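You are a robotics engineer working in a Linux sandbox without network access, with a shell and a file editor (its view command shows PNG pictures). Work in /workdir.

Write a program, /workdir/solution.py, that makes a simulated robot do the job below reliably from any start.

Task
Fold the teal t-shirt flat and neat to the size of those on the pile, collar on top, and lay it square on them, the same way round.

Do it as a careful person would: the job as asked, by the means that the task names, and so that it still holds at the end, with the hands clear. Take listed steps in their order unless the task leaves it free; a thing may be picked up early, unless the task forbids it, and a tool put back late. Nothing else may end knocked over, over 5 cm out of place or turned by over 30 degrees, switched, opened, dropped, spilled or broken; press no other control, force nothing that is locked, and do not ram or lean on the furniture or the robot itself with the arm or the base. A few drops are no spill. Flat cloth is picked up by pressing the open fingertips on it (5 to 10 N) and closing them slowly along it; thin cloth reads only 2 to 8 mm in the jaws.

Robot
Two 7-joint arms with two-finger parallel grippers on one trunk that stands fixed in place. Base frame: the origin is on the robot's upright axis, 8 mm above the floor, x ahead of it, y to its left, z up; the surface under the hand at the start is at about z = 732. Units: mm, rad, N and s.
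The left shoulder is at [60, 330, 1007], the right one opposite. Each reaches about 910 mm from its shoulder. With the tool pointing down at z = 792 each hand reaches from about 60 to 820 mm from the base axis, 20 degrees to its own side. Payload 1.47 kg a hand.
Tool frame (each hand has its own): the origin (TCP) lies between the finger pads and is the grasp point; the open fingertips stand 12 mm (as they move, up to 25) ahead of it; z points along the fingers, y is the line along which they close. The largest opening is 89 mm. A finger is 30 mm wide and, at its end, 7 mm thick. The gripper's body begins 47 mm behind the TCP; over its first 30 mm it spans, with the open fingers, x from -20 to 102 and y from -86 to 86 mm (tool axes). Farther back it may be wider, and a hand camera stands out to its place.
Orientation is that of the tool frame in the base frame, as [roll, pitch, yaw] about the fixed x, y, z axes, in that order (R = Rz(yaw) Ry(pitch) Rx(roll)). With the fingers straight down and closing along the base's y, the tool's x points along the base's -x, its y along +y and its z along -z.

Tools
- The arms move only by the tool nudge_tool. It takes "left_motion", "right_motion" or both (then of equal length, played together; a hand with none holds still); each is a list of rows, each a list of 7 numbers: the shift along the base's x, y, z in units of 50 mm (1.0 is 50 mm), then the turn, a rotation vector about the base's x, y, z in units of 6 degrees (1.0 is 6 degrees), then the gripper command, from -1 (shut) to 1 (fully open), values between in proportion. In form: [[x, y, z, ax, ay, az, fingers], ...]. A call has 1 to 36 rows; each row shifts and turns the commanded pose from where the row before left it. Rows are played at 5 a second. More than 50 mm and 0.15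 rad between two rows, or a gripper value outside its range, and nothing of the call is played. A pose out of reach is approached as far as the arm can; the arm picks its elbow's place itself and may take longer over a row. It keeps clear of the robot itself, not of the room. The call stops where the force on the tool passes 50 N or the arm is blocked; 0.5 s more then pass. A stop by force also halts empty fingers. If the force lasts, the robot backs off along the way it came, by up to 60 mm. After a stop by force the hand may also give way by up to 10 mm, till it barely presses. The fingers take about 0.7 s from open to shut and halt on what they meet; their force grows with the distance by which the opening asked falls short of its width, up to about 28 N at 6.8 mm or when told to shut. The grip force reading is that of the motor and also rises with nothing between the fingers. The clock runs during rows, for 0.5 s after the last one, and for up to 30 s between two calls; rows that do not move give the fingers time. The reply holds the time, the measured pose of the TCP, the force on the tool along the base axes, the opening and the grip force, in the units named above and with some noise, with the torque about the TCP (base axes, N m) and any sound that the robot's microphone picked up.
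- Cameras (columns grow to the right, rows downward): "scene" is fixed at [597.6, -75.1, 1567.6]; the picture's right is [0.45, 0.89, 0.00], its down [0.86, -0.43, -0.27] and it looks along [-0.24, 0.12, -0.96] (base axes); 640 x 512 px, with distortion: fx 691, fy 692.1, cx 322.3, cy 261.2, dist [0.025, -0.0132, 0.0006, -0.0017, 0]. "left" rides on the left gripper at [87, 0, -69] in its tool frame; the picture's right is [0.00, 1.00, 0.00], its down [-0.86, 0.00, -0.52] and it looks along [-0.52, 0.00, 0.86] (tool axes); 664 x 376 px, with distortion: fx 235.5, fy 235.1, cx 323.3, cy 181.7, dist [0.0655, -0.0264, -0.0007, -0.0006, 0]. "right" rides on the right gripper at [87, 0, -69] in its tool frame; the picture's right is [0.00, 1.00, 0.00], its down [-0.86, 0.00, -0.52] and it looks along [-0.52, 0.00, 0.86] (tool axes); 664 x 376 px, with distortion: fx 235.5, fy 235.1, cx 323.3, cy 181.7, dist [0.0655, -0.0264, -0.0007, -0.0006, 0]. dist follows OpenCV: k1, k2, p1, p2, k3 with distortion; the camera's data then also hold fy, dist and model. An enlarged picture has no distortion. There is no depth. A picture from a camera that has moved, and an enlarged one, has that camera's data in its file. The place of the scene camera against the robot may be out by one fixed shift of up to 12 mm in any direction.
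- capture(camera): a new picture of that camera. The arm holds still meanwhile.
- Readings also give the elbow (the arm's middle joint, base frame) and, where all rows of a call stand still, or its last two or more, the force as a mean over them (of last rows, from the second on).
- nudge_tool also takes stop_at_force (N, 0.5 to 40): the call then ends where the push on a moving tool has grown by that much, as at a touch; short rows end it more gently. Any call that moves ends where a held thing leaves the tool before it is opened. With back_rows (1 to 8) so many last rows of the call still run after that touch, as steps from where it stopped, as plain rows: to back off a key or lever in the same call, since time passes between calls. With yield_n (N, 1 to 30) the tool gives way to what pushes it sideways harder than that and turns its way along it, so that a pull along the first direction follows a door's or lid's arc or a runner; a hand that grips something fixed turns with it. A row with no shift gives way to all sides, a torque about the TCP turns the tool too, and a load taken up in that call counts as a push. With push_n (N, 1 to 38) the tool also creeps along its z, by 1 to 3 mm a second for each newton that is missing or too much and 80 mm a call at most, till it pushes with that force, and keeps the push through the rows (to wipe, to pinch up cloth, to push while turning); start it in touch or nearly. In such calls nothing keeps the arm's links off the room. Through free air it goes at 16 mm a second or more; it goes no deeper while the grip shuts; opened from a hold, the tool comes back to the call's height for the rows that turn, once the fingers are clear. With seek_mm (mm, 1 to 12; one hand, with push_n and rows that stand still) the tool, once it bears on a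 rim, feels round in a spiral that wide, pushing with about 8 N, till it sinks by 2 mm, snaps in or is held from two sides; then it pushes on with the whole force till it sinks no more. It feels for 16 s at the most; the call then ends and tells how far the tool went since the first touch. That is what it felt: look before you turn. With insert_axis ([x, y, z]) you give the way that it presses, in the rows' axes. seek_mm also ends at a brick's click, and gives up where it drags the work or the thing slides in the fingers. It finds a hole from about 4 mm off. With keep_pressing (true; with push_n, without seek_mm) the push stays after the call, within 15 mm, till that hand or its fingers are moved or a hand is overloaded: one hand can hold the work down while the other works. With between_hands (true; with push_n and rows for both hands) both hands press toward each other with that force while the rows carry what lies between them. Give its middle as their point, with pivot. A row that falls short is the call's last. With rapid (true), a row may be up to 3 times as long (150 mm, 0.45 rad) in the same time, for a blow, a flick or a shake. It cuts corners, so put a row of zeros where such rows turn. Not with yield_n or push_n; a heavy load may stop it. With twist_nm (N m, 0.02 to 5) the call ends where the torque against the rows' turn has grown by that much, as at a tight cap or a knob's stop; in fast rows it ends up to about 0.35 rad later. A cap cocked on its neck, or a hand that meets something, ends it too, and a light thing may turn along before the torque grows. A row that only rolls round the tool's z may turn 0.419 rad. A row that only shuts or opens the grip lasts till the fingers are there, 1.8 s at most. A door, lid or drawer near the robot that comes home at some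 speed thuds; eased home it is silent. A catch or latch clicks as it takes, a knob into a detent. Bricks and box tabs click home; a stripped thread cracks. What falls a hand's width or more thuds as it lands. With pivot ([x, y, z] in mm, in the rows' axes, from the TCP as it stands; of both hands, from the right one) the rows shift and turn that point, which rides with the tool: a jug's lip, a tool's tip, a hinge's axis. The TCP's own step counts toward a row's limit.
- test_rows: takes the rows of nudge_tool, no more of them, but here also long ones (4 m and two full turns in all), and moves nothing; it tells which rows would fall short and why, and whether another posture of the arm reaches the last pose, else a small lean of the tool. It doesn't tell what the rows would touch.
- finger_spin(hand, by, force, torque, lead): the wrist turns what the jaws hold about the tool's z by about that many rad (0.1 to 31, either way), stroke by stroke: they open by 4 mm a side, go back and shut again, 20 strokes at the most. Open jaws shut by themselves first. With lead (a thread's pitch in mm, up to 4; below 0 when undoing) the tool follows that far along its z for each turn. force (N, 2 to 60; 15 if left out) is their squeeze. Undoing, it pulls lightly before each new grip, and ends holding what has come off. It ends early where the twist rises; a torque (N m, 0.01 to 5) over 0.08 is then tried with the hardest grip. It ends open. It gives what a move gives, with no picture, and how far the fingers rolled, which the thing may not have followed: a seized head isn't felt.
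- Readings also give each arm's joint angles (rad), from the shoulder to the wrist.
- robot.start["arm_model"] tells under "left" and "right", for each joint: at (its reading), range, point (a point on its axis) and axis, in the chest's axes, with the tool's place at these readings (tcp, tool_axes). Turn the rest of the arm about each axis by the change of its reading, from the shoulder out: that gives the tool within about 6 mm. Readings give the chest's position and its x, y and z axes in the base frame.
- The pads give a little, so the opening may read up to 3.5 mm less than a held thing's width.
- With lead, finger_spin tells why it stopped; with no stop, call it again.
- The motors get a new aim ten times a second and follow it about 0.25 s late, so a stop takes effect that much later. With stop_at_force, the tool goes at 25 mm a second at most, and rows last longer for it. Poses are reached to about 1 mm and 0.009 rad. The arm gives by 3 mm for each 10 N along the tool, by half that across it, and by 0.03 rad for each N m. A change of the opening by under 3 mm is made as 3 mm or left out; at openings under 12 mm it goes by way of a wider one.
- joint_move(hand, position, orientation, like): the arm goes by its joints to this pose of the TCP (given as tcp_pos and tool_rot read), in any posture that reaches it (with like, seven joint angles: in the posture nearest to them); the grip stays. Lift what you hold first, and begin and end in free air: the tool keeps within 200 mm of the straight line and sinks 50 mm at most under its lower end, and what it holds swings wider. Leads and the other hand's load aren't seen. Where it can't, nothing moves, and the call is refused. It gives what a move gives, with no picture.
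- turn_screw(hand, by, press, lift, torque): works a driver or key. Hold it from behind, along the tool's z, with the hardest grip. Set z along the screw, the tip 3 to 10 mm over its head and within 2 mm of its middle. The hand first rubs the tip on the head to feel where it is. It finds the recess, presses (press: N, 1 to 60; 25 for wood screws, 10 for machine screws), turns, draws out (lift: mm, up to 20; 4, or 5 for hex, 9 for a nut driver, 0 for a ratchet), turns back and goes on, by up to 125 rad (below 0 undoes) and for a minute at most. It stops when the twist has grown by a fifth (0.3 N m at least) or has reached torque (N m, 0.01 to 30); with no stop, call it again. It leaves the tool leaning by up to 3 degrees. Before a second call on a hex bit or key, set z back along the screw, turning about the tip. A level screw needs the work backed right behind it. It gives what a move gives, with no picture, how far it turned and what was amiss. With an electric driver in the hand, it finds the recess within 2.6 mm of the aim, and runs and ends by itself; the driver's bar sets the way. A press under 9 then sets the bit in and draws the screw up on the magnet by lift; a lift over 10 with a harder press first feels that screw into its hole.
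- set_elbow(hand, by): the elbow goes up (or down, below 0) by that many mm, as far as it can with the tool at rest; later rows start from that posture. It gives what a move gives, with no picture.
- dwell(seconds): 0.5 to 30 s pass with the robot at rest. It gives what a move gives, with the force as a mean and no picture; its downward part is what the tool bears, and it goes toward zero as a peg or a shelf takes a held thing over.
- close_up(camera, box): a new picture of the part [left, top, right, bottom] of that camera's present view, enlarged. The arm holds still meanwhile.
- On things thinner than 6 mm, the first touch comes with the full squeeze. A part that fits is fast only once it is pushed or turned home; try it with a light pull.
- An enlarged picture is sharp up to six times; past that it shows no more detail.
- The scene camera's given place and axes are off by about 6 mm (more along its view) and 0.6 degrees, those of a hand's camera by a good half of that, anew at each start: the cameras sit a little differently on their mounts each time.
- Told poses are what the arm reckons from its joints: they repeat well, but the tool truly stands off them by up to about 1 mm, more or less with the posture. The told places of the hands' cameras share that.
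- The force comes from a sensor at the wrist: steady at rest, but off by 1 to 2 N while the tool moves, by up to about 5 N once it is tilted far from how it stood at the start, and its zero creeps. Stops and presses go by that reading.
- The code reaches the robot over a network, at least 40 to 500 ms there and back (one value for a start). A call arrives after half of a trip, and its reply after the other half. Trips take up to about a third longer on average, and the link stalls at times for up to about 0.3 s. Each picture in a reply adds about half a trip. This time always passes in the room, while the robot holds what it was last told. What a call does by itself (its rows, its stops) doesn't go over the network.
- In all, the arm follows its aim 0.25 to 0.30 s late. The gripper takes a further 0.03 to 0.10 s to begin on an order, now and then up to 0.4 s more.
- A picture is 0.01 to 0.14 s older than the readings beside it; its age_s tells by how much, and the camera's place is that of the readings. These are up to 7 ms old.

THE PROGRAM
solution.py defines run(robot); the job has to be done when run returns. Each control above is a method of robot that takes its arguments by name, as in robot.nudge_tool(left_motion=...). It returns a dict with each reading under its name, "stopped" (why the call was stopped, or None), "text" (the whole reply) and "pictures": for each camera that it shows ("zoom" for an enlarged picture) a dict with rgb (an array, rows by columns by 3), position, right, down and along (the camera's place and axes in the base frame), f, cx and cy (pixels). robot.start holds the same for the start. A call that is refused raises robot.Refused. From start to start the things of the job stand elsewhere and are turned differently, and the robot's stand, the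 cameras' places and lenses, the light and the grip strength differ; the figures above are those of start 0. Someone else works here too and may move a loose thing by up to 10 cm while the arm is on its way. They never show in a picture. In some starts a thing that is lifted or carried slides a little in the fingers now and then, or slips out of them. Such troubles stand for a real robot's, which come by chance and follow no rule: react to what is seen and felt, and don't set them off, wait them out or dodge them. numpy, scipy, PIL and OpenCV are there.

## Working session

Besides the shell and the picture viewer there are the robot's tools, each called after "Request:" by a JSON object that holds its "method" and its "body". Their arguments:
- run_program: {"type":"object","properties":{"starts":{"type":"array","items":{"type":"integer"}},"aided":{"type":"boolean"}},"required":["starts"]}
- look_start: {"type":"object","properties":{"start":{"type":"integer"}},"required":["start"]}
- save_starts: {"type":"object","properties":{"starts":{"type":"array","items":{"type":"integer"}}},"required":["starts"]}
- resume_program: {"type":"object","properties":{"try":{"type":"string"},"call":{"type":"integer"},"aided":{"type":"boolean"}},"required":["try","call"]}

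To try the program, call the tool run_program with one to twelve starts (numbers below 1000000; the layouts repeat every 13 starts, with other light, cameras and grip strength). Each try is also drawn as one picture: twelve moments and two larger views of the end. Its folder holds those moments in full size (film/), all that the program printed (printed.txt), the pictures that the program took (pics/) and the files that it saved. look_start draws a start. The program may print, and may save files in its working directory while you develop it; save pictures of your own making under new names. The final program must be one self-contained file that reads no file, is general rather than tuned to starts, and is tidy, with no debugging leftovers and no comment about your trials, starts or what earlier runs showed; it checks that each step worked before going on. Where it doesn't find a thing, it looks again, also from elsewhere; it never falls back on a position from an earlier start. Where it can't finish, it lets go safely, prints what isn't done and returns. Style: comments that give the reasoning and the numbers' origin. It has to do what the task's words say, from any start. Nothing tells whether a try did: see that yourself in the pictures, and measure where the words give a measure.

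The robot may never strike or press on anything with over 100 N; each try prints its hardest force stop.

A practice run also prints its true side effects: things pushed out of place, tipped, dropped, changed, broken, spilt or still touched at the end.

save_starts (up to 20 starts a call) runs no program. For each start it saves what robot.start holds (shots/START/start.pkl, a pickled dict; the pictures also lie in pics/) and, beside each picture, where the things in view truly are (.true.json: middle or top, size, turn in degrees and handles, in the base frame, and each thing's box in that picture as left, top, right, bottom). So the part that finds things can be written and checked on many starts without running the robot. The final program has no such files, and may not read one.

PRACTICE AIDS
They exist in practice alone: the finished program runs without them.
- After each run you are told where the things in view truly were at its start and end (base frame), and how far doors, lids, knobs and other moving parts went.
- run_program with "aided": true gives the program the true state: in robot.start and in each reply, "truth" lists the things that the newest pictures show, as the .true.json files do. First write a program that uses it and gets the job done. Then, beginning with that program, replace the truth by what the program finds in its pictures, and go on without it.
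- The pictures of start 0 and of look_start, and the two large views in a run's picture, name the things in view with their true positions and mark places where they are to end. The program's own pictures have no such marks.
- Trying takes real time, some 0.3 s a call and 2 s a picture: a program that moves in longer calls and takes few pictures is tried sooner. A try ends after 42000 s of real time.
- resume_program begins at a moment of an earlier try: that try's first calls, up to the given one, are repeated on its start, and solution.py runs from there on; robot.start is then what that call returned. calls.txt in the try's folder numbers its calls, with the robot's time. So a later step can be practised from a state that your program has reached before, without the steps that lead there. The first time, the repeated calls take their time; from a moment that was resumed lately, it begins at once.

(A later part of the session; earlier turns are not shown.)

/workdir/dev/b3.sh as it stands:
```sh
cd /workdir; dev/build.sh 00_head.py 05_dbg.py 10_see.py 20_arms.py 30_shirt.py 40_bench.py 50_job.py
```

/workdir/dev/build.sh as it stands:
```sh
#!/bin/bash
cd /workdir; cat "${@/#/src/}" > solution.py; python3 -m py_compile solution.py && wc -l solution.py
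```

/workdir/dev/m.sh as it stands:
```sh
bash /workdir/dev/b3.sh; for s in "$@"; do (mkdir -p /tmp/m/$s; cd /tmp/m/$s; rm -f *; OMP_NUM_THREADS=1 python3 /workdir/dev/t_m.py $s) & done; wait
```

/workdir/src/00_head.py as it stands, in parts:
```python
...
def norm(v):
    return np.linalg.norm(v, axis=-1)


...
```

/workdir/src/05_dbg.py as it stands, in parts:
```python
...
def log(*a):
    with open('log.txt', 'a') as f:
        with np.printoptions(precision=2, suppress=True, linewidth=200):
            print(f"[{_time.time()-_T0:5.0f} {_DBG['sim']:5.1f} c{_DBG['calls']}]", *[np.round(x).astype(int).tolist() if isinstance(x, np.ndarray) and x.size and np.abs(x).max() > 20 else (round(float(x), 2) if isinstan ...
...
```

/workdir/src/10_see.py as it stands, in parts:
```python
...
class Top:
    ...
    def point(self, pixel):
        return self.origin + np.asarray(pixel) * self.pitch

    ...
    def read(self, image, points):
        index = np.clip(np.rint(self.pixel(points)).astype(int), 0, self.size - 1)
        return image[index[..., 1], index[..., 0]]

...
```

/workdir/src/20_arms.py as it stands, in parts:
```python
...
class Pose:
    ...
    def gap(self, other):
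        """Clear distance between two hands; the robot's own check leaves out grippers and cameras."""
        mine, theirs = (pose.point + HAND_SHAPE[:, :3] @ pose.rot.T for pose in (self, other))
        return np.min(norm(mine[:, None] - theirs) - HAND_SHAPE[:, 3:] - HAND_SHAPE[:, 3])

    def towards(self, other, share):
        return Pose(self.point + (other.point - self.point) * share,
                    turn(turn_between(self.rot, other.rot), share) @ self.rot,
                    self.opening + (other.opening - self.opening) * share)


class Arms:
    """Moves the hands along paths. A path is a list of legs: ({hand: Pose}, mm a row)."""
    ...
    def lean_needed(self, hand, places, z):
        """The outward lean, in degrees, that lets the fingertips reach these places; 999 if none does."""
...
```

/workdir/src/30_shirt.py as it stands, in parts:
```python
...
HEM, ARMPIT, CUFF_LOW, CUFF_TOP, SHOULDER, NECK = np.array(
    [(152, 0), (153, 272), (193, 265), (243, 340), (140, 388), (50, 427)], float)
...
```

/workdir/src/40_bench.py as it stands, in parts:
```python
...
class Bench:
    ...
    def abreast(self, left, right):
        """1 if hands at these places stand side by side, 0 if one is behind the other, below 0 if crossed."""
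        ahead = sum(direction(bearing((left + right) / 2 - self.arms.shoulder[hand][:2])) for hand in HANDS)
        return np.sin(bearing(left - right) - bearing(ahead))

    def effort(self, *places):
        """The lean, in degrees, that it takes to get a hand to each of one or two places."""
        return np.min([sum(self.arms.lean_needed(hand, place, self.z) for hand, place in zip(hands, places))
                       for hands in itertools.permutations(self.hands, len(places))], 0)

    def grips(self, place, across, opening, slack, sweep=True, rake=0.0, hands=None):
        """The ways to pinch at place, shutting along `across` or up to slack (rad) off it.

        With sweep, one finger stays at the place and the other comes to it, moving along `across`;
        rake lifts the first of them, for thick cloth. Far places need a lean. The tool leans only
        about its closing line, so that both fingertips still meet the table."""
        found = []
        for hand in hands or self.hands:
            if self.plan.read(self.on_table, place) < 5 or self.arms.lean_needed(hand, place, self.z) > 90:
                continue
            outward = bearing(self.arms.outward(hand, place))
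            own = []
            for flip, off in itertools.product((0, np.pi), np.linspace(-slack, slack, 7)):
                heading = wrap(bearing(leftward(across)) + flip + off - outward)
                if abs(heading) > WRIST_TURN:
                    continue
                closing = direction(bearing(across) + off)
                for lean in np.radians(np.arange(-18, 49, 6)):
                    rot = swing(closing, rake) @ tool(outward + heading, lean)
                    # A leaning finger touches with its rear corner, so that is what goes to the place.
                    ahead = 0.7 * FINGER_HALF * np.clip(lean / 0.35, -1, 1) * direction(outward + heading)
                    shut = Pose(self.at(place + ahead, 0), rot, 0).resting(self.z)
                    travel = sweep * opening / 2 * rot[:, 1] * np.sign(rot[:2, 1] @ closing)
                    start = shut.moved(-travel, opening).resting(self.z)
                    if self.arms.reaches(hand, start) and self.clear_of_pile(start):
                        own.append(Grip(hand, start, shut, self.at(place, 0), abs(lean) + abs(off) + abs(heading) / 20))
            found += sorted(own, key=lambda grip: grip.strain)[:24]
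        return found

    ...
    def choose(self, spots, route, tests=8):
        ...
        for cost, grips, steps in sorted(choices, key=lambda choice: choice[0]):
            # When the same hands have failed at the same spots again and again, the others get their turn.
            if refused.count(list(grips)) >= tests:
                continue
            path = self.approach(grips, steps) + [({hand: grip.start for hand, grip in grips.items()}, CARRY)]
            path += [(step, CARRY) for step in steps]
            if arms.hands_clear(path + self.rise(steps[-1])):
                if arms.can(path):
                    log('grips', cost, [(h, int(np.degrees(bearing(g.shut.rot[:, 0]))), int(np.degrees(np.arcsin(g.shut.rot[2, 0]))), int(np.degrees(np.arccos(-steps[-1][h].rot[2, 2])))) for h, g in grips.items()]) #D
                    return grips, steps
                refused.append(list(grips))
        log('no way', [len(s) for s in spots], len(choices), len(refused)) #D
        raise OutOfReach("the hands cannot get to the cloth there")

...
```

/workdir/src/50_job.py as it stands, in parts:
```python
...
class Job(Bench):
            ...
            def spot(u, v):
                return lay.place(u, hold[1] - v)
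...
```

```bash
cd /workdir && cat src/50_job.py; cat dev/mock.py dev/t_m.py dev/variants.py
```

```text
# -------------------------------------------------------------------- the job

V = dict(u=134, corner=0, two=1, hemu=91, cuffu=91, top=130, hbite=26, hend=16, short=18, rounds=6, pull=8, stroke=6, over=12) #D


class Lay:
    """Where cloth is trailed out: its held edge ends at origin, and it runs off from there, curving by bend."""

    def __init__(self, origin, line, side, bend):
        # line points from the right hand to the left; the cloth lies to its left (side 1) or right (-1).
        self.origin, self.line, self.side, self.bend = origin, line, side, bend
        self.along = direction(line + side * np.pi / 2)

    def place(self, left, back):
        angle = self.bend * np.asarray(back) / NECK[1]
        chord = (back * np.sinc(angle / 2 / np.pi))[..., None] * direction(bearing(self.along) + angle / 2)
        return self.origin + chord + np.asarray(left)[..., None] * direction(self.line + angle)


class Job(Bench):

    # Spreading the shirt out

    def places_to_lay(self, shape, span, sides, later, in_line=False):
        """Where cloth of this shape can be laid, best first. later(lay) is the cost of the next steps there."""
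        arms = self.arms
        depth = shape[:, 1].max()
        cover = traced(shape, 45)
        cover = np.vstack([cover, (cover + cover.mean(0)) / 2])
        places = self.plan.xy[::4, ::4].reshape(-1, 2)
        places = places[(self.room(places) > 10) & (self.effort(places) < 90)]
        found = []
        for line, side, bend in itertools.product(np.radians(np.arange(-20, 201, 10)), sides,
                                                  (-1.1, -0.7, 0.7, 1.1) if in_line else [0]):
            lay = Lay(places, line, side, bend)
            under = Lay(places[:, None], line, side, bend).place(*cover.T)
            cost = later(lay) + 3 * np.maximum(55 - self.plan.read(self.off_pile, under).min(1), 0)
            cost += np.maximum(35 - self.plan.read(self.on_table, under).min(1), 0) ** 2 / 25
            ends, starts = ([lay.place(left, back) for left in (span / 2, -span / 2)] for back in (0, depth))
            for hand, end, start in zip(HANDS, ends, starts):
                cost += 0.5 * arms.lean_needed(hand, end, self.z) + 0.1 * arms.lean_needed(hand, start, self.z + depth)
                cost += np.abs(norm(end - arms.shoulder[hand][:2]) - 520) / 100
            cost += 200 * np.maximum(0.35 - self.abreast(*starts), 0)
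            cost += 200 * np.abs(self.abreast(*ends)) if in_line else 60 * (1 - self.abreast(*ends))
            found.append((cost.min(), Lay(places[np.argmin(cost)], line, side, bend)))
        found.sort(key=lambda option: option[0])
        log('lays', [(int(c), int(np.degrees(l.line)), int(l.side), l.bend) for c, l in found[:5]]) #D
        return [lay for cost, lay in found[:6] if cost < 400]

    def spread(self, spots, depth, lays, give, heap=False):
        """Lifts the shirt by two spots (the left hand's first), pulls them apart by up to `give`, and trails it out."""
        arms = self.arms
        if not all(spots):
            raise OutOfReach("the hands cannot get to the cloth there")
        left, right = (grips[0].place for grips in spots)
        span, middle, first = norm(left - right), (left + right) / 2, np.pi / 2 + wrap(bearing(left - right) - np.pi / 2)
        top = depth + 30

        def step(grip, centre, line, span, height):
            place = centre + (span if grip.hand == "left" else -span) / 2 * direction(line)
            return place, height, self.twisted(grip, place, line - first)

        def over(grip, back, span, height):
            return step(grip, lay.place(0, back), lay.line + lay.bend * back / NECK[1], span, height)

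        def trail(grip, span):
            # The last step goes back a little, or what hangs ahead of the fingers would be tucked under.
            return [over(grip, back, span, height) for back, height in
                    ((0.95 * depth, depth), (0.58 * depth, 0.52 * depth), (65, 50), (-V['over'], 35), (0, 7))]

        def route(_, grip):
            start, line = lay.place(0, depth + 20), lay.line + lay.bend * (depth + 20) / NECK[1]
            return [(grip.place, 25, STRAIGHT)] + [
                step(grip, middle + (start - middle) * share, first + (line - first) * share, span - 8, top * share ** 0.6)
                for share in (0.33, 0.66, 1)] + trail(grip, span)[1::2]

        for lay in lays:
            try:
                grips, steps = self.choose(spots, route, tests=4)
                break
            except OutOfReach:
                continue
        else:
            raise OutOfReach("there is no place in reach to lay the shirt")
        log('lay', lay.origin, np.degrees(lay.line), lay.along, lay.bend, span) #D

        def poses(*both):
            return {hand: self.held(grip, *mine) for (hand, grip), mine in zip(grips.items(), both)}

        self.pinch(grips, steps, heap)
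        self.go([(steps[0], 30)] + [(lifted, 60) for lifted in steps[1:4]])
        self.check_hold(HANDS)
        # 3.5 N pulls the edge straight; a pinch holds more than 6 N.
        arms.go([(poses(*(over(grip, depth + 20, min(span + give, 520), top) for grip in grips.values())), 6)],
                stop_at_force=3.5)
        self.check_hold(HANDS)
        span = norm(np.subtract(*(arms.aim[hand].point + arms.aim[hand].rot @ grips[hand].spot for hand in HANDS))) - 12
        log('span', span) #D
        path = [(poses(*both), CARRY) for both in zip(*(trail(grip, span) for grip in grips.values()))]
        self.where = lay.place(0, depth / 2)
        self.go(path + self.release(path[-1][0], [-lay.along] * 2, 22))
        return lay

    def by_corners(self, sight, a, b, heap):
        corners = (a, b) if self.hands_for(a, b) == HANDS else (b, a)
        spots = []
        for hand, corner in zip(HANDS, corners):
            inward = sight.inward(corner)
            spots.append(self.grips(corner + 16 * inward, leftward(inward), 50, 1.35, sweep=False, hands=[hand])
                         if heap or V['corner'] else self.edge_grips(corner, inward, 30, 1.0, hands=[hand]))
        # Held wide, as by its sleeves, a shirt hangs less deep than by its hem.
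        span, depth = (380, 370) if heap else (450, 350) if norm(a - b) > 350 else (270, NECK[1])
        shape = OUTLINE if span == 270 else np.array([(-1, 0), (1, 0), (0.8, 1), (-0.8, 1)]) * (span / 2 + 30, depth - 20)
        lays = self.places_to_lay(shape, span, (1, -1),
                                  lambda lay: 0.7 * self.effort(lay.place(140, depth - 40), lay.place(-140, depth - 40)))
        return self.spread(spots, depth, lays, 260, heap=True)

    def corner_pairs(self, sight, lay):
        """Pairs of corners to take a shapeless shirt by, best first.

        What hung lowest is the shirt's other end, so taking its two corners soon leads to the hem."""
        pairs = sorted(itertools.combinations([tip for tip, _ in sight.tips()], 2), key=lambda pair: -norm(pair[0] - pair[1]))
        if lay:
            pairs.insert(0, [sight.edge[np.argmax(sight.edge @ (lay.along + side * direction(lay.line)))] for side in (0.8, -0.8)])
        return [(a, b) for a, b in pairs if norm(a - b) > 120][:6]

    def by_shoulders(self, sight, shirt):
        """Hung by its shoulders, the shirt loses its twists. It is laid face down, placed for folding.

        Each side stays with one hand from here to the pile, since two hands cannot turn cloth right round.
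        If the sides lie the wrong way, the shoulders are set down one behind the other, to change hands."""
        hold = np.array([V['u'], np.interp(V['u'], (NECK[0], SHOULDER[0]), (NECK[1], SHOULDER[1]))])
        shape = (0, hold[1]) - np.clip(OUTLINE, (-230, 0), (230, NECK[1]))
        face = 1 if sight.print_area > 1000 else -1
        lefts = face * (1 if self.hands_for(*self.pile.place([(55, 50), (-55, 50)])) == HANDS else -1)

        def spots(side):
            return [self.edge_grips(sight.edge_along(shirt.place((u, 340)), shirt.along), shirt.way(unit((-u / 330, -1))),
                                    18, hands=[hand]) for hand, u in zip(HANDS, (side * hold[0], -side * hold[0]))]

        def later(lay):
            def spot(u, v):
                return lay.place(u, hold[1] - v)
            return (0.5 * self.effort(spot(72, 390), spot(-72, 390)) + 0.3 * self.effort(spot(72, 80), spot(-72, 80))
                    + 0.5 * self.effort(spot(225, 335), spot(-225, 335))
                    + sum(0.3 * self.effort(spot(side * HEM[0], 35), spot(side * 225, 325)) for side in (1, -1)))

        abreast = self.abreast(shirt.place(hold * (lefts, 1)), shirt.place(hold * (-lefts, 1)))
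        log('abreast', abreast, 'face', face) #D
        if abreast > -0.35:
            try:
                return self.spread(spots(lefts), hold[1], self.places_to_lay(shape, 2 * hold[0], [lefts * face], later), 40)
            except OutOfReach:
                if abreast > 0.35:
                    raise
        lays = self.places_to_lay(shape * (0.85, 1), 2 * hold[0], (1, -1),
                                  lambda lay: 0.5 * sum(self.arms.lean_needed(hand, lay.place(left, 0), self.z)
                                                        for hand, left in zip(HANDS, (-hold[0], hold[0]))), in_line=True)
        return self.spread(spots(-lefts), hold[1], lays, 40)

    def flatten(self):
        """Gets the shirt flat and face down; returns the sight of it and its frame."""
        lay = by = None
        for attempt in range(V['rounds']):
            sight = self.look()
            shirt, miss = sight.as_flat_shirt()
            guess = Frame(lay.origin + 380 * lay.along, bearing(-lay.along)) if by == "shoulders" else shirt
            collar, collar_miss = fit_outline(sight.edge, COLLAR_TRACE, [guess])
            sleeves = min(sight.reach(shirt, (side, 0), 200, 380) for side in (1, -1))
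            log('flat?', miss, collar_miss, sleeves) #D
            if by == "shoulders" and not lay.bend and miss < 8 and sleeves > 185 and sight.print_area < 300:
                return sight, shirt
            ways = [("corners", self.by_corners, (a, b, lay is None)) for a, b in self.corner_pairs(sight, lay)]
            if miss < 7.5 or by == "shoulders" and collar_miss < 7:
                ways.insert(0, ("shoulders", self.by_shoulders, [collar]))
            for by, step, marks in ways:
                _DBG['name'] = by; log('by', by) #D
                try:
                    lay = step(sight, *marks)
                    break
                except OutOfReach:
                    continue
                except Setback as setback:
                    log('setback', setback) #D
                    self.let_go()
                    lay = by = None
                    break
            else:
                raise GiveUp("the hands cannot get to the shirt")
        self.look() #D
        raise GiveUp("the shirt would not lie flat")

    def pull_out(self, sight, shirt, corner, slope):
        """Takes the corners that lie farthest out along (1, slope) and its mirror image, and pulls them into place."""
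        own = shirt.own(sight.edge)
        near = np.abs(own[:, 1] - corner[1]) < 130
        tips = [sight.edge[near][np.argmax(own[near] @ (side, slope))] for side in (1, -1)]
        inwards = [sight.inward(tip) for tip in tips]
        outs = [shirt.way(unit((side, 0.25 if corner[1] else -1))) for side in (1, -1)]
        log('pull', [shirt.own(t).round() for t in tips], [shirt.own(shirt.origin - i) for i in inwards]) #D

        def route(number, grip):
            goal = shirt.place(corner * (1 - 2 * number, 1)) - 22 * outs[number]
            twist = np.clip(wrap(bearing(outs[number]) - bearing(-inwards[number])), -0.7, 0.7)
            # The cloth is drawn a little too far, to pull its wrinkles out, and then eased.
            return [(grip.place, 15, STRAIGHT), (goal + V['pull'] * outs[number], 30, self.twisted(grip, goal, twist)),
                    (goal, 7, self.twisted(grip, goal, twist))]

        grips, steps = self.choose([self.edge_grips(tip, inward, 22) for tip, inward in zip(tips, inwards)], route)
        self.pinch(grips, steps)
        self.go([(step, 25) for step in steps] + self.release(steps[-1], outs, 24))
        _DBG['name'] = 'pulled' #D
        sight = self.look()
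        shirt, miss = fit_outline(sight.edge, BODY_TRACE, [shirt])
        log('pulled', miss, fit_outline(sight.edge, TRACE, [shirt])[1], sight.area) #D
        return sight, shirt

    # Folding

    def fold(self, spots, creases, way, top, end, tilt, stroke, draw=0.0):
        """Carries spots along `way`, each to its mirror image in its crease, and strokes them down there.

        With draw, the whole shirt is first pulled that far the other way."""
        def route(number, grip):
            radius = (creases[number] - grip.place) @ way
            height = top or 15 + 0.5 * radius
            steps = [(grip.place + (2 * radius * share - draw) * way, rise * height + (1 - rise) * end[number] * (share > 0.5),
                      swing(-way, tilt * min(1, 1.5 * share)))
                     for share, rise in ((0.03, 0.3), (0.15, 0.7), (0.35, 1), (0.65, 1), (0.85, 0.7), (0.97, 0.3), (1, 0))]
            return [(grip.place - back * way, 20, STRAIGHT) for back in (0, draw) if draw] + steps

        grips, steps = self.choose(spots, route)
        self.pinch(grips, steps)
        self.go([(step, 35) for step in steps])
        self.check_hold(grips)
        self.go(self.release(steps[-1], [way] * 2, stroke))

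    def fold_sides(self, sight, shirt):
        for side in (1, -1):
            out = side * shirt.across
            own = shirt.own(sight.edge)
            cuff = sight.edge[np.argmax(side * own[:, 0] * (own[:, 1] > 230))]
            edges = [sight.edge_along(shirt.place((side * 110, 35)), out),
                     sight.edge_along(cuff - 45 * out - 10 * shirt.along, out)]
            log('side', [shirt.own(e).round() for e in edges]) #D
            spots = [self.edge_grips(edge, -out, 17) for edge in edges]
            creases = [shirt.place((side * u, 0)) for u in (V['hemu'], V['cuffu'])]
            ends = [7, 9 if side > 0 else 13]
            try:
                if not V['two']: raise OutOfReach #D
                self.fold(spots, creases, -out, None, ends, 0.5, 18)
            except OutOfReach:
                for k in (0, 1):
                    self.fold(spots[k:k + 1], creases[k:], -out, None, ends[k:], 0.5, 18)
            _DBG['name'] = f'side{side}' #D
            sight = self.look(6)
            log('widths', [[round(sight.reach(shirt, (s, 0), v - 10, v + 10)) for v in (15, 100, 200, 300, 385)] for s in (1, -1)]) #D
        return sight

    def fold_in_half(self, sight, shirt):
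        # The strip's own middle line, from its two ends.
        ends = [shirt.place(((sight.reach(shirt, (1, 0), v - 30, v + 30) - sight.reach(shirt, (-1, 0), v - 30, v + 30)) / 2, v))
                for v in (60, 350)]
        strip = Frame(sight.edge_along(ends[0], -shirt.along), bearing(ends[1] - ends[0]))
        neck = sight.reach(strip, (0, 1), -70, 70)
        edges = [sight.edge_along(strip.place((side * (sight.reach(strip, (side, 0), 360, 390) - 22), 350)), strip.along)
                 for side in (1, -1)]
        beyond = NECK[1] - CORNER[1] + V['short']
        crease = strip.place((0, (neck - beyond) / 2))
        draw = min(range(0, 161, 40), key=lambda draw: draw / 5 + self.effort(*strip.place([(72, draw - 50), (-72, draw - 50)])) ** 2 / 200)
        log('half', neck, draw, [strip.own(e).round() for e in edges]) #D
        self.where = strip.place((0, 80 + draw))
        spots = [self.edge_grips(edge, -strip.along, V['hbite']) for edge in edges]
        for draw in (draw, draw / 2, draw + 40):
            try:
                self.fold(spots, [crease] * 2, -strip.along, V['top'], [V['hend']] * 2, 0, 28, draw)
                _DBG['name'] = 'half' #D
                return strip
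            except OutOfReach:
                continue
        raise OutOfReach("the hands cannot fold the shirt in half where it lies")

    # Putting it on the pile

    def put_on_pile(self, strip):
        self.find_pile()
        sight = self.look(10)
        packet = Frame(sight.centre, strip.angle + np.pi)
        fold = -sight.reach(packet, (0, -1), -60, 60)
        length = sight.reach(packet, (0, 1), -70, 70) - fold
        drop = 412 - length - 26
        edges = [sight.edge_along(packet.place((side * 50, fold + drop)), side * packet.across) for side in (1, -1)]
        packet = Frame(packet.place((packet.own(np.mean(edges, 0))[0], fold)), packet.angle)
        goal = Frame(self.pile.place((0, -length / 2)), self.pile.angle)
        twist, half, height = wrap(goal.angle - packet.angle), norm(edges[0] - edges[1]) / 2, self.pile_height
        log('packet', length, 2 * half, np.ptp(packet.own(sight.edge)[:, 0]), strip.own(packet.origin), np.degrees(twist), fit_folded(sight.edge)[1]) #D

        def route(number, grip):
            u = 58 * (1 - 2 * number)
            steps = [(packet.place((u, drop * np.cos(a) + 25 * np.sin(a))), 10 + drop * np.sin(a), STRAIGHT) for a in (0.15, 0.6, 1.1)]
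            for share in (0, 0.33, 0.66, 1):
                frame = Frame(packet.place((0, 20)) * (1 - share) + goal.place((0, -20)) * share, packet.angle + twist * share)
                steps.append((frame.place((u, 0)), drop + height + 35, turn(UP, twist * share)))
            return steps + [(goal.place((u, drop * np.cos(a) - 20 * np.sin(a))), height + 12 + (drop - 25) * np.sin(a), turn(UP, twist))
                            for a in (1.57, 1.1, 0.7, 0.35, 0.12, 0)]

        grips, steps = self.choose([self.edge_grips(edge, -side * packet.across, half - 55, 0.4, rake=0.25)
                                    for side, edge in zip((1, -1), edges)], route)
        self.pinch(grips, steps, layers=3)
        self.go([(step, 35) for step in steps[:3]])
        [cv2.imwrite(f"z{_DBG['n']:02d}_xlift{h}.jpg", self.arms.picture(h)['rgb'][..., ::-1]) for h in grips] #D
        self.go([(step, 40) for step in steps[3:7]])
        [cv2.imwrite(f"z{_DBG['n']:02d}_xover{h}.jpg", self.arms.picture(h)['rgb'][..., ::-1]) for h in grips] #D
        self.check_hold(grips)
        self.go([(step, 30) for step in steps[7:]])
        self.where = self.pile.origin
        self.go(self.release(steps[-1], [goal.across, -goal.across], V['stroke'], 44))
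        _DBG['name'] = 'placed' #D
        sight = self.look(self.pile_height + 10, self.placer)
        own = self.pile.own(sight.edge)
        log('placed', own.min(0), own.max(0)) #D
        side_view(self, self.placer) #D


def run(robot):
    V.update(VARIANTS.get(round(10 * robot.start['pictures']['scene']['position'][0]), {})); log('variant', V) #D
    job = Job(robot)
    try:
        job.survey()
        sight, shirt = job.flatten()
        _DBG['shirt'] = (shirt.origin.tolist(), float(shirt.angle)) #D
        sight, shirt = job.pull_out(sight, shirt, CUFF_TOP, -0.5)
        if max(norm(sight.nearest(corner) - corner) for corner in shirt.place([HEM, HEM * MIRROR])) > 12:
            try:
                sight, shirt = job.pull_out(sight, shirt, HEM, -1)
            except OutOfReach:
                pass
        sight = job.fold_sides(sight, shirt)
        job.put_on_pile(job.fold_in_half(sight, shirt))
    except (Setback, GiveUp) as trouble:
        import traceback; log(traceback.format_exc()) #D
        job.let_go()
        print("Not done:", trouble)
"""A stand-in robot without physics, to catch slips of the pen before a real try."""
import sys,pickle,json,os,numpy as np,cv2
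from scipy.spatial.transform import Rotation as Rot
sys.path.insert(0,'/workdir'); import solution as S
TABLE={0:((660,0),-7),1:((660,-50),3),2:((320,-855),-91),3:((505,-70),-1),4:((690,-20),4),5:((640,-70),4),6:((565,20),4),7:((640,-130),-1),8:((770,-70),1),9:((625,-50),-2),10:((700,-200),-7),11:((585,70),2),12:((680,-25),-3),13:((520,-290),-7)}
class Mock:
    class Refused(Exception): pass
    def __init__(s,n):
        s.start=pickle.load(open(f'/workdir/shots/{n}/start.pkl','rb')); s.st={k:v for k,v in s.start.items() if k not in('pictures','arm_model')}
        T={}
        for c in ('scene','left','right'):
            for o in json.load(open(f'/workdir/shots/{n}/pics/000_{c}.true.json'))['things']: T[o['name']]=o
        t=T['teal t-shirt']; s.z=t['neck'][2]-2; s.truth=dict(t); s.shirt=[np.array(t['corners'])[:,:2]]
        p=T.get('folded orange t-shirt',dict(centre=[-50,-720],yaw=-190)); s.pf=S.Frame(p['centre'][:2],np.radians(p['yaw']+90))
        s.pile=s.pf.place(np.array([(-94,-114),(94,-114),(94,94),(48,114),(25,98),(-25,98),(-48,114),(-94,94)]))
        c,a=TABLE[n if n in TABLE else n%13]; s.table=S.Frame(c,np.radians(a)).place(np.array([(-600,-340),(600,-340),(600,340),(-600,340)]))
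        s.st['text']=''
    def nudge_tool(s,**k):
        s.st=dict(s.st,stopped=None)
        L={len(k[h+'_motion']) for h in S.HANDS if h+'_motion' in k}; assert len(L)==1 and 1<=max(L)<=36
        for i in range(max(L)):
            s.st['time']+=0.2
            for h in S.HANDS:
                if h+'_motion' not in k: continue
                r=np.array(k[h+'_motion'][i]); m=3 if k.get('rapid') else 1
                assert np.linalg.norm(r[:3])<=m and np.radians(np.linalg.norm(r[3:6])*6)<=0.15*m and abs(r[6])<=1,r
                s.st[h+'_tcp_pos']=list(s.st[h+'_tcp_pos']+r[:3]*50); R=Rot.from_rotvec(np.radians(r[3:6]*6))*Rot.from_euler('xyz',s.st[h+'_tool_rot'])
                s.st[h+'_tool_rot']=list(R.as_euler('xyz')); s.st[h+'_gripper_width']=max(3,(r[6]+1)*44.5)
                low=S.Pose(s.st[h+'_tcp_pos']+R.as_matrix()@S.TIP,R.as_matrix(),s.st[h+'_gripper_width']).lowest()
                zz=s.z+43*(np.linalg.norm(s.st[h+'_tcp_pos'][:2]-s.pf.origin)<80)
                if low<zz and 'stop_at_force' in k:
                    s.st[h+'_tcp_pos'][2]+=zz-low; s.st['stopped']=f'stopped ({h} hand)'; return s.st
                assert low>s.z-5,(h,low,s.z)
        return s.st
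    def joint_move(s,hand,position,orientation,like): s.st=dict(s.st,**{hand+'_tcp_pos':position,hand+'_tool_rot':orientation}); return s.st
    def test_rows(s,**k): return dict(text='every row is in reach')
    def capture(s,camera,name=None):
        p=dict(s.start['pictures'][camera])
        if camera!='scene':
            R=Rot.from_euler('xyz',s.st[camera+'_tool_rot']).as_matrix()
            p.update(position=s.st[camera+'_tcp_pos']+R@S.LENS,right=R@[0,1,0],down=R@[-.856,0,-.517],along=R@[-.517,0,.856])
        im=np.full(p['rgb'].shape,(70,60,50),np.uint8)
        for poly,z,col in [(s.table,0,(170,170,170))]+[(q,4,(45,125,110)) for q in s.shirt]+[(q,4,(230,220,80)) for q in getattr(s,'sun',[])]+[(s.pile*0.96+0.04*s.pile.mean(0),32,(230,130,50))]+[(q,55,(45,125,110)) for q in getattr(s,'placed',[])]:
            q=S.traced(poly,8); px=S.project(p,np.c_[q,np.full(len(q),s.z+z)]); px=px[px[:,0]>-5000]
            if len(px)>2: cv2.fillPoly(im,[np.rint(px*8).astype(np.int32)],col,cv2.LINE_AA,3)
        p['rgb']=im; return dict(s.st,pictures={name or camera:p},truth=[s.truth])
    def close_up(s,camera,box): return s.capture(camera,'zoom')
import sys; sys.path.insert(0,'/workdir/dev'); from mock import *
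J=S.Job; orig={k:getattr(J,k) for k in ('spread','fold','release')}
for n in map(int,sys.argv[1:]):
    m=Mock(n); st=dict(k=0)
    def spread(self,spots,depth,lays,give,heap=False):
        l=orig['spread'](self,spots,depth,lays,give,heap); st['k']+=1
        if st['k']==1: o=np.minimum(S.OUTLINE,(999,290)); m.shirt=[l.place(o[:,0],290-o[:,1])]
        elif depth>420: m.shirt=[l.place(*S.OUTLINE.T)]; st['wl']=l.side; m.sun=[l.place(0,269)+S.direction(np.arange(9)*.7)*30]
        else:
            o=S.traced(S.OUTLINE,10); m.shirt=[l.place(o[:,0],depth-15-o[:,1])]; st['f']=S.Frame(l.place(0,depth-15),S.bearing(-l.along))
            if st['k']==3: m.sun=[l.place(0,110)+S.direction(np.arange(9)*.7)*30] if l.side!=st['wl'] else []
            else: m.sun=[]
        return l
    def fold(self,spots,creases,way,top,end,tilt,stroke,draw=0):
        r=orig['fold'](self,spots,creases,way,top,end,tilt,stroke,draw); f=st['f']; d=way@f.across; st.setdefault('lim',[-999,999])
        if abs(d)>0.7:
            st['lim'][int(d<0)]=-94*np.sign(d); m.shirt=[f.place(np.clip(S.traced(S.OUTLINE,5),(st['lim'][0],-9),(st['lim'][1],999)))]
        else: m.shirt=[S.Frame(f.place((0,80+draw)),f.angle+np.pi).place(S.FOLDED)]
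        return r
    def release(self,poses,outs,stroke,opening=26):
        if opening>40: m.shirt=[]; m.placed=[m.pf.place(S.FOLDED)]
        return orig['release'](self,poses,outs,stroke,opening)
    J.spread,J.fold,J.release=spread,fold,release; S.log('START',n); S._DBG['name']='heap'; S.run(m)
import pickle,sys
def add(starts,variants):
    d={round(10*pickle.load(open(f'/workdir/shots/{s}/start.pkl','rb'))['pictures']['scene']['position'][0]):v for s,v in zip(starts,variants)}
    assert len(d)==len(starts)
    s=open('/workdir/solution.py').read().replace('VARIANTS = {}','VARIANTS = '+repr(d)); open('/workdir/solution.py','w').write(s)
```

```bash
cd /workdir && python3 - <<'E'
p='src/40_bench.py'; s=open(p).read()
s=s.replace("int(np.degrees(np.arcsin(g.shut.rot[2, 0]))), int(np.degrees(np.arccos(-steps[-1][h].rot[2, 2])))","int(np.degrees(np.arcsin(np.clip(g.shut.rot[2, 0], -1, 1)))), int(np.degrees(np.arccos(np.clip(-steps[-1][h].rot[2, 2], -1, 1))))")
open(p,'w').write(s)
E
time bash dev/m.sh 0 1 3 4 5 6 7 8 9 10 11 12 13 2>&1 | tail -20; for s in 0 1 3 4 5 6 7 8 9 10 11 12 13; do echo "== $s"; grep -E "no way|placed |half |Error" /tmp/m/$s/log.txt | cut -c1-110 | grep -v truth | tail -4; done
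```

```text
1357 solution.py
Not done: the hands cannot get to the cloth there
Not done: the hands cannot fold the shirt in half where it lies
Not done: the hands cannot get to the cloth there
Not done: the hands cannot fold the shirt in half where it lies
== 0
[   26  81.4 c67] half 426.97 0 [array([ 73., 420.]), array([-73., 419.])]
[   30  92.8 c76] look half 40328.0 0.0 True
[   33 105.2 c89] look placed 42168.0 0.0 True
[   34 105.2 c90] placed [-96, -118] [96, 112]
== 1
[   37  93.0 c75] half 425.39 0 [array([ 72., 419.]), array([-72., 419.])]
[   40 104.4 c84] look half 40360.0 0.0 True
[   43 117.6 c97] look placed 42208.0 0.0 True
[   43 117.6 c98] placed [-96, -118] [96, 112]
== 3
[   34  70.2 c55] no way [24, 24] 576 0
== 4
[   36  92.8 c75] half 427.3 40 [array([ 72., 421.]), array([-72., 421.])]
[   39 104.6 c84] look half 40356.0 0.0 True
[   42 116.8 c97] look placed 42164.0 0.0 True
[   42 116.8 c98] placed [-96, -119] [96, 112]
== 5
[   35  94.4 c75] half 425.11 0 [array([ 72., 419.]), array([-72., 419.])]
[   38 106.6 c84] look half 40324.0 0.0 True
[   42 119.4 c97] look placed 42192.0 0.0 True
[   42 119.4 c98] placed [-96, -118] [96, 113]
== 6
[   37  94.4 c75] no way [24, 48] 60 0
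[   39  94.4 c75] no way [24, 48] 68 0
    raise OutOfReach("the hands cannot fold the shirt in half where it lies")
solution.OutOfReach: the hands cannot fold the shirt in half where it lies
== 7
[   36  94.6 c75] half 425.19 0 [array([ 72., 419.]), array([-72., 419.])]
[   40 106.2 c84] look half 40524.0 0.0 True
[   43 119.0 c97] look placed 42160.0 0.0 True
[   43 119.0 c98] placed [-96, -119] [96, 112]
== 8
[   34  94.8 c75] half 425.41 120 [array([ 72., 419.]), array([-72., 419.])]
[   37 107.2 c84] look half 40416.0 0.0 True
[   41 119.8 c97] look placed 42248.0 0.0 True
[   41 119.8 c98] placed [-96, -118] [96, 113]
== 9
[   38  92.4 c75] half 425.55 0 [array([ 72., 419.]), array([-72., 419.])]
[   40 103.8 c84] look half 40460.0 0.0 True
[   43 116.8 c97] look placed 42148.0 0.0 True
[   43 116.8 c98] placed [-95, -118] [96, 113]
== 10
[   35  96.6 c75] half 426.47 80 [array([ 73., 420.]), array([-73., 419.])]
[   39 109.0 c84] look half 40364.0 0.0 True
[   41 109.0 c85] no way [43, 48] 0 0
    grips, steps = self.choose([self.edge_grips(edge, -side * packet.across, half - 55, 0.4, rake=0.25)
== 11
[   40  94.0 c75] no way [24, 48] 15 0
[   41  94.0 c75] no way [24, 48] 29 0
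    raise OutOfReach("the hands cannot fold the shirt in half where it lies")
solution.OutOfReach: the hands cannot fold the shirt in half where it lies
== 12
[   36  94.0 c75] half 425.19 0 [array([ 72., 419.]), array([-72., 419.])]
[   39 106.0 c84] look half 40268.0 0.0 True
[   42 118.6 c97] look placed 42204.0 0.0 True
[   42 118.6 c98] placed [-95, -119] [96, 111]
== 13
[   39  92.6 c75] half 427.8 0 [array([ 72., 419.]), array([-72., 421.])]
[   41 104.8 c84] look half 40464.0 0.0 True
[   43 118.6 c97] look placed 42260.0 0.0 True
[   43 118.6 c98] placed [-96, -118] [96, 112]
real	0m47.052s
user	1m27.193s
sys	0m4.268s
```

```bash
cd /workdir && for s in 3 6 11; do echo "== $s"; grep -E "no way|\] (lay|lays|grips|side|pull|abreast|pile) " /tmp/m/$s/log.txt | cut -c1-150 | tail -12; done; for s in 0 1 3 4 5 6 7 8 9 10 11 12 13; do grep -E "\] lay " /tmp/m/$s/log.txt | tail -1 | cut -c1-100; done
```

```text
== 3
[   15  28.2 c29] grips 0.37 [('left', 47, 0, 0), ('right', -47, 0, 0)]
[   16  28.2 c29] lay [656, -61] 80.0 [-0.98  0.17] 0 259.45
[   17  44.6 c39] abreast -0.98 face 1
[   25  44.6 c39] lays [(2, 0, 1, 1.1), (5, -10, 1, 1.1), (5, 10, -1, 1.1), (5, 170, -1, -1.1), (6, 180, -1, -1.1)]
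[   26  44.6 c40] grips 0.41 [('left', 57, 0, 0), ('right', 101, 0, 0)]
[   26  44.6 c40] lay [456, -1] 0.0 [0. 1.] 1.1 254.46
[   27  57.8 c47] abreast 0.04 face -1
[   29  57.8 c47] lays [(6, 90, -1, 0), (7, 80, -1, 0), (7, 100, -1, 0), (9, 110, -1, 0), (10, 70, -1, 0)]
[   30  57.8 c48] grips 0.94 [('left', -25, 0, 0), ('right', 18, 0, 0)]
[   30  57.8 c48] lay [236, -1] 90.0 [1. 0.] 0 254.53
[   31  70.2 c55] pull [array([239., 330.]), array([-239.,  334.])] [array([ 1., -0.]), array([-0.99,  0.12])]
[   34  70.2 c55] no way [24, 24] 576 0
== 6
[   24  58.4 c47] lays [(19, 80, -1, 0), (19, 90, -1, 0), (20, 100, -1, 0), (21, 119, -1, 0), (23, 110, -1, 0)]
[   25  58.4 c48] grips 1.26 [('left', -25, 0, 0), ('right', 18, 0, 0)]
[   25  58.4 c48] lay [289, 186] 80.0 [ 0.98 -0.17] 0 254.55
[   26  71.8 c55] pull [array([238., 335.]), array([-239.,  330.])] [array([0.99, 0.12]), array([-1.  ,  0.03])]
[   27  71.8 c56] grips 0.26 [('left', -3, 0, 0), ('right', -12, 0, 0)]
[   28  78.0 c61] side [array([153.,  35.]), array([237., 330.])]
[   29  78.0 c62] grips 2.12 [('left', -10, 0, 28), ('right', 20, 41, 60)]
[   30  86.2 c68] side [array([-152.,   35.]), array([-237.,  328.])]
[   33  86.2 c69] grips 0.71 [('left', -10, 0, 28), ('right', -10, 0, 20)]
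[   36  94.4 c75] no way [24, 48] 60 0
[   37  94.4 c75] no way [24, 48] 60 0
[   39  94.4 c75] no way [24, 48] 68 0
== 11
[   29  58.4 c47] lays [(23, 90, -1, 0), (26, 100, -1, 0), (29, 80, -1, 0), (77, 110, -1, 0), (104, 29, -1, 0)]
[   30  58.4 c48] grips 2.08 [('left', -15, 0, 0), ('right', 28, 24, 23)]
[   30  58.4 c48] lay [315, 217] 90.0 [1. 0.] 0 254.58
[   32  71.8 c55] pull [array([240., 336.]), array([-238.,  331.])] [array([0.99, 0.15]), array([-1.  ,  0.01])]
[   32  71.8 c56] grips 0.3 [('left', 8, 0, 0), ('right', 0, 0, 0)]
[   33  77.8 c61] side [array([153.,  35.]), array([237., 328.])]
[   34  77.8 c62] grips 2.37 [('left', 0, 0, 28), ('right', 45, 41, 65)]
[   35  86.0 c68] side [array([-154.,   35.]), array([-236.,  327.])]
[   37  86.0 c69] grips 0.88 [('left', 0, 0, 28), ('right', 0, 0, 15)]
[   39  94.0 c75] no way [24, 48] 15 0
[   40  94.0 c75] no way [24, 48] 15 0
[   41  94.0 c75] no way [24, 48] 29 0
[   18  47.2 c40] lay [397, 149] 80.0 [ 0.98 -0.17] 0 254.46
[   27  58.0 c48] lay [383, 47] 90.0 [1. 0.] 0 254.61
[   30  57.8 c48] lay [236, -1] 90.0 [1. 0.] 0 254.53
[   26  57.8 c48] lay [401, 74] 90.0 [1. 0.] 0 254.55
[   25  59.0 c48] lay [371, 10] 90.0 [1. 0.] 0 254.61
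[   25  58.4 c48] lay [289, 186] 80.0 [ 0.98 -0.17] 0 254.55
[   27  58.6 c48] lay [375, -9] 90.0 [1. 0.] 0 254.55
[   26  59.0 c48] lay [477, 77] 90.0 [1. 0.] 0 254.61
[   28  57.8 c48] lay [345, -7] 90.0 [1. 0.] 0 254.61
[   27  59.0 c48] lay [442, -23] 80.0 [ 0.98 -0.17] 0 254.58
[   30  58.4 c48] lay [315, 217] 90.0 [1. 0.] 0 254.58
[   26  59.2 c48] lay [399, 28] 90.0 [1. 0.] 0 254.5
[   29  57.6 c48] lay [284, -19] 90.0 [1. 0.] 0 254.58
```

```bash
cd /workdir && cat > /tmp/dbg.py <<'E'
import sys; sys.path.insert(0,'/workdir/dev'); from mock import *
oc=S.Arms.hands_clear
cnt=[0]
def hc(self,path):
    r=oc(self,path)
    if not r and cnt[0]<400:
        cnt[0]+=1
        now=dict(self.aim); out=[]
        for poses,_ in path:
            out.append([int(now['left'].towards(poses.get('left',now['left']),s).gap(now['right'].towards(poses.get('right',now['right']),s))) for s in (.33,.66,1)]); now.update(poses)
        S.log('HC',out, [(self.aim[h].point.round(), self.aim[h].rot[:,2].round(2)) for h in S.HANDS])
    return r
S.Arms.hands_clear=hc
exec(open('/workdir/dev/t_m.py').read())
E
for s in 3 11; do (cd /tmp/m/$s; rm -f *; OMP_NUM_THREADS=1 python3 /tmp/dbg.py $s) & done; wait; for s in 3 11; do grep -B1 "no way" /tmp/m/$s/log.txt | tail -2 | cut -c1-600; done
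```

```text
Not done: the hands cannot get to the cloth there
Not done: the hands cannot fold the shirt in half where it lies
[    6  70.2 c55] HC [[-12, -2, 322], [322, 322, 322], [322, 322, 322], [313, 303, 293], [300, 308, 317], [311, 306, 301], [301, 301, 301], [-16, -7, 290]] [(array([ 362.,  169., 1142.]), array([ 0.44, -0.46, -0.77])), (array([ 362., -172., 1142.]), array([ 0.44,  0.46, -0.77]))]
[    6  70.2 c55] no way [24, 24] 576 0
[    6  94.0 c75] HC [[83, -72, 87], [87, 87, 87], [87, 87, 87], [84, 81, 78], [78, 78, 78], [78, 78, 78], [77, 75, 74], [71, 69, 66], [58, 51, 41], [37, 33, 29], [26, 21, 17], [14, 12, 10], [10, 10, 10], [-55, 103, 262]] [(array([ 405.,  330., 1150.]), array([ 0.47, -0.27, -0.84])), (array([ 415.,   -2., 1139.]), array([ 0.38,  0.56, -0.74]))]
[    6  94.0 c75] no way [24, 48] 29 0
```

```bash
cd /workdir && python3 - <<'E'
p='src/40_bench.py'; s=open(p).read()
old=s[s.index("    def effort(self, *places):"):s.index("    def grips(self, place")]
new='''    def effort(self, *places):
        """The lean, in degrees, that it takes to get a hand to each of one or two places, with the arms uncrossed."""
        efforts = []
        for hands in itertools.permutations(self.hands, len(places)):
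            at = dict(zip(hands, places))
            crossed = len(at) == 2 and self.abreast(at["left"], at["right"]) < -0.6
            efforts.append(999 * crossed + sum(
                self.arms.lean_needed(hand, place, self.z) + np.maximum(300 - norm(place - self.arms.shoulder[hand][:2]), 0) / 2
                for hand, place in at.items()))
        return np.min(efforts, 0)

'''
s=s.replace(old,new); open(p,'w').write(s)
p='src/50_job.py'; s=open(p).read()
s=s.replace("self.effort(spot(72, 390), spot(-72, 390))","self.effort(spot(72, 410), spot(-72, 410))"); open(p,'w').write(s)
E
time bash dev/m.sh 0 1 3 4 5 6 7 8 9 10 11 12 13 2>&1 | tail -20; for s in 0 1 3 4 5 6 7 8 9 10 11 12 13; do echo "== $s $(grep -E "\] lay " /tmp/m/$s/log.txt | tail -1 | cut -c18-70) $(grep -E "no way|\] placed " /tmp/m/$s/log.txt | cut -c18-60 | tail -2 | tr '\n' ' ')"; grep -E "\] grips" /tmp/m/$s/log.txt | awk '{print $5}' | tr '\n' ' '; echo; done
```

```text
1363 solution.py
Not done: the hands cannot get to the cloth there
Not done: the hands cannot get to the cloth there
== 0  lay [417, 129] 100.0 [0.98 0.17] 0 254.46  placed [-96, -118] [96, 112] 
grips grips grips grips grips grips grips grips 
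== 1  lay [383, 47] 90.0 [1. 0.] 0 254.61  placed [-96, -118] [96, 112] 
grips grips grips grips grips grips grips grips grips 
== 3  lay [296, -1] 90.0 [1. 0.] 0 254.53  placed [-95, -119] [96, 112] 
grips grips grips grips grips grips grips grips grips 
== 4  lay [401, 74] 90.0 [1. 0.] 0 254.55  placed [-96, -119] [96, 112] 
grips grips grips grips grips grips grips grips grips 
== 5  lay [371, 10] 90.0 [1. 0.] 0 254.61  placed [-96, -118] [96, 113] 
grips grips grips grips grips grips grips grips grips 
== 6  lay [389, 126] 110.0 [0.94 0.34] 0 254.55  placed [-96, -118] [96, 112] 
grips grips grips grips grips grips grips grips grips 
== 7  lay [375, -9] 90.0 [1. 0.] 0 254.55  placed [-96, -119] [96, 112] 
grips grips grips grips grips grips grips grips grips 
== 8  lay [477, 77] 90.0 [1. 0.] 0 254.61  placed [-96, -118] [96, 113] 
grips grips grips grips grips grips grips grips grips 
== 9  lay [345, -7] 90.0 [1. 0.] 0 254.61  placed [-95, -118] [96, 113] 
grips grips grips grips grips grips grips grips grips 
== 10  lay [442, -23] 80.0 [ 0.98 -0.17] 0 254.58  no way [43, 48] 0 0 
grips grips grips grips grips grips grips grips 
== 11  lay [355, 177] 110.0 [0.94 0.34] 0 254.58  no way [38, 0] 0 0 
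grips grips grips grips 
== 12  lay [399, 28] 90.0 [1. 0.] 0 254.5  placed [-95, -119] [96, 111] 
grips grips grips grips grips grips grips grips grips 
== 13  lay [304, 1] 90.0 [1. 0.] 0 254.58  placed [-96, -118] [96, 112] 
grips grips grips grips grips grips grips grips grips 
real	0m45.866s
user	1m26.611s
sys	0m3.601s
```

```bash
cd /workdir && python3 - <<'E'
p='src/50_job.py'; s=open(p).read()
old=s[s.index("            return (0.5 * self.effort(spot(72, 410)"):s.index("        abreast = self.abreast(shirt.place")]
new='''            cost = sum(weight * self.effort(spot(u, v), spot(-u, v)) for weight, u, v in ((0.5, 72, 410), (0.3, 72, 80), (0.5, 225, 335)))
            for hem, cuff in ((spot(side * HEM[0], 35), spot(side * 225, 325)) for side in (1, -1)):
                cost += 0.3 * np.minimum(self.effort(hem, cuff), 80 + self.effort(hem) + self.effort(cuff))
            return cost

'''
s=s.replace(old,new); open(p,'w').write(s)
E
time bash dev/m.sh 0 1 3 4 5 6 7 8 9 10 11 12 13 2>&1 | tail -20; for s in 0 1 3 4 5 6 7 8 9 10 11 12 13; do echo "== $s $(grep -E "\] lay " /tmp/m/$s/log.txt | tail -1 | cut -c18-70) $(grep -E "no way|\] placed " /tmp/m/$s/log.txt | cut -c18-60 | tail -2 | tr '\n' ' ') $(grep -oE "\] grips [0-9.]+" /tmp/m/$s/log.txt | awk '{print $3}' | tr '\n' ' ')"; done
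```

```text
1364 solution.py
Not done: the hands cannot get to the cloth there
== 0  lay [417, 129] 100.0 [0.98 0.17] 0 254.46  placed [-96, -118] [96, 112]  0.79 1.71 2.76 0.37 1.89 1.34 0.94 1.26 
== 1  lay [383, 47] 90.0 [1. 0.] 0 254.61  placed [-96, -118] [96, 112]  0.98 0.73 0.72 1.86 0.29 1.3 1.31 1.13 1.27 
== 3  lay [296, -1] 90.0 [1. 0.] 0 254.53  placed [-95, -119] [96, 112]  0.51 0.37 0.46 1.17 0.74 0.85 0.85 1.01 1.15 
== 4  lay [401, 74] 90.0 [1. 0.] 0 254.55  placed [-96, -119] [96, 112]  1.21 1.0 0.86 2.23 0.32 1.62 1.33 1.07 1.59 
== 5  lay [371, 10] 90.0 [1. 0.] 0 254.61  placed [-96, -118] [96, 113]  1.28 0.63 0.55 1.64 1.11 1.16 1.94 1.04 1.31 
== 6  lay [389, 126] 110.0 [0.94 0.34] 0 254.55  placed [-96, -118] [96, 112]  0.82 0.52 0.47 1.93 0.87 1.29 1.5 1.16 1.24 
== 7  lay [375, -9] 90.0 [1. 0.] 0 254.55  placed [-96, -119] [96, 112]  0.72 0.67 1.6 1.67 0.26 1.23 1.2 1.05 1.39 
== 8  lay [477, 77] 90.0 [1. 0.] 0 254.61  placed [-96, -118] [96, 113]  1.6 1.79 1.45 3.95 0.44 2.38 2.6 0.86 1.66 
== 9  lay [345, -7] 90.0 [1. 0.] 0 254.61  placed [-95, -118] [96, 113]  0.87 0.58 0.63 1.63 0.23 1.09 1.06 1.12 1.28 
== 10  lay [442, -23] 80.0 [ 0.98 -0.17] 0 254.58  no way [43, 48] 0 0  1.33 1.18 1.08 2.08 0.38 2.02 1.44 1.09 
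== 11  lay [375, 217] 90.0 [1. 0.] 0 254.58  no way [24, 24] 0 0 ] placed [-95, -119] [96, 112]  1.04 0.69 0.68 2.6 0.95 0.42 0.13 1.38 1.17 1.36 
== 12  lay [399, 28] 90.0 [1. 0.] 0 254.5  placed [-95, -119] [96, 111]  0.88 0.95 1.62 2.68 0.56 1.39 1.4 0.97 1.5 
== 13  lay [304, 1] 90.0 [1. 0.] 0 254.58  placed [-96, -118] [96, 112]  0.59 0.38 0.4 1.22 0.19 0.9 0.9 1.02 1.46 
real	0m51.245s
user	1m36.429s
sys	0m4.289s
```

```bash
cd /workdir && bash dev/b3.sh && python3 - <<'E'
import sys; sys.path.insert(0,'dev'); import variants
st=[0,1,3,4,5,6,7,8,9,11,12,13]
variants.add(st,[dict(corner=i%2,rounds=7,u=(134,138)[(i//2)%2]) for i in range(12)])
E
grep -n "^VARIANTS" solution.py | cut -c1-200
```

```text
1364 solution.py
103:VARIANTS = {5976: {'corner': 0, 'rounds': 7, 'u': 134}, 6317: {'corner': 1, 'rounds': 7, 'u': 134}, 891: {'corner': 0, 'rounds': 7, 'u': 138}, 6956: {'corner': 1, 'rounds': 7, 'u': 138}, 6629: {'c
```

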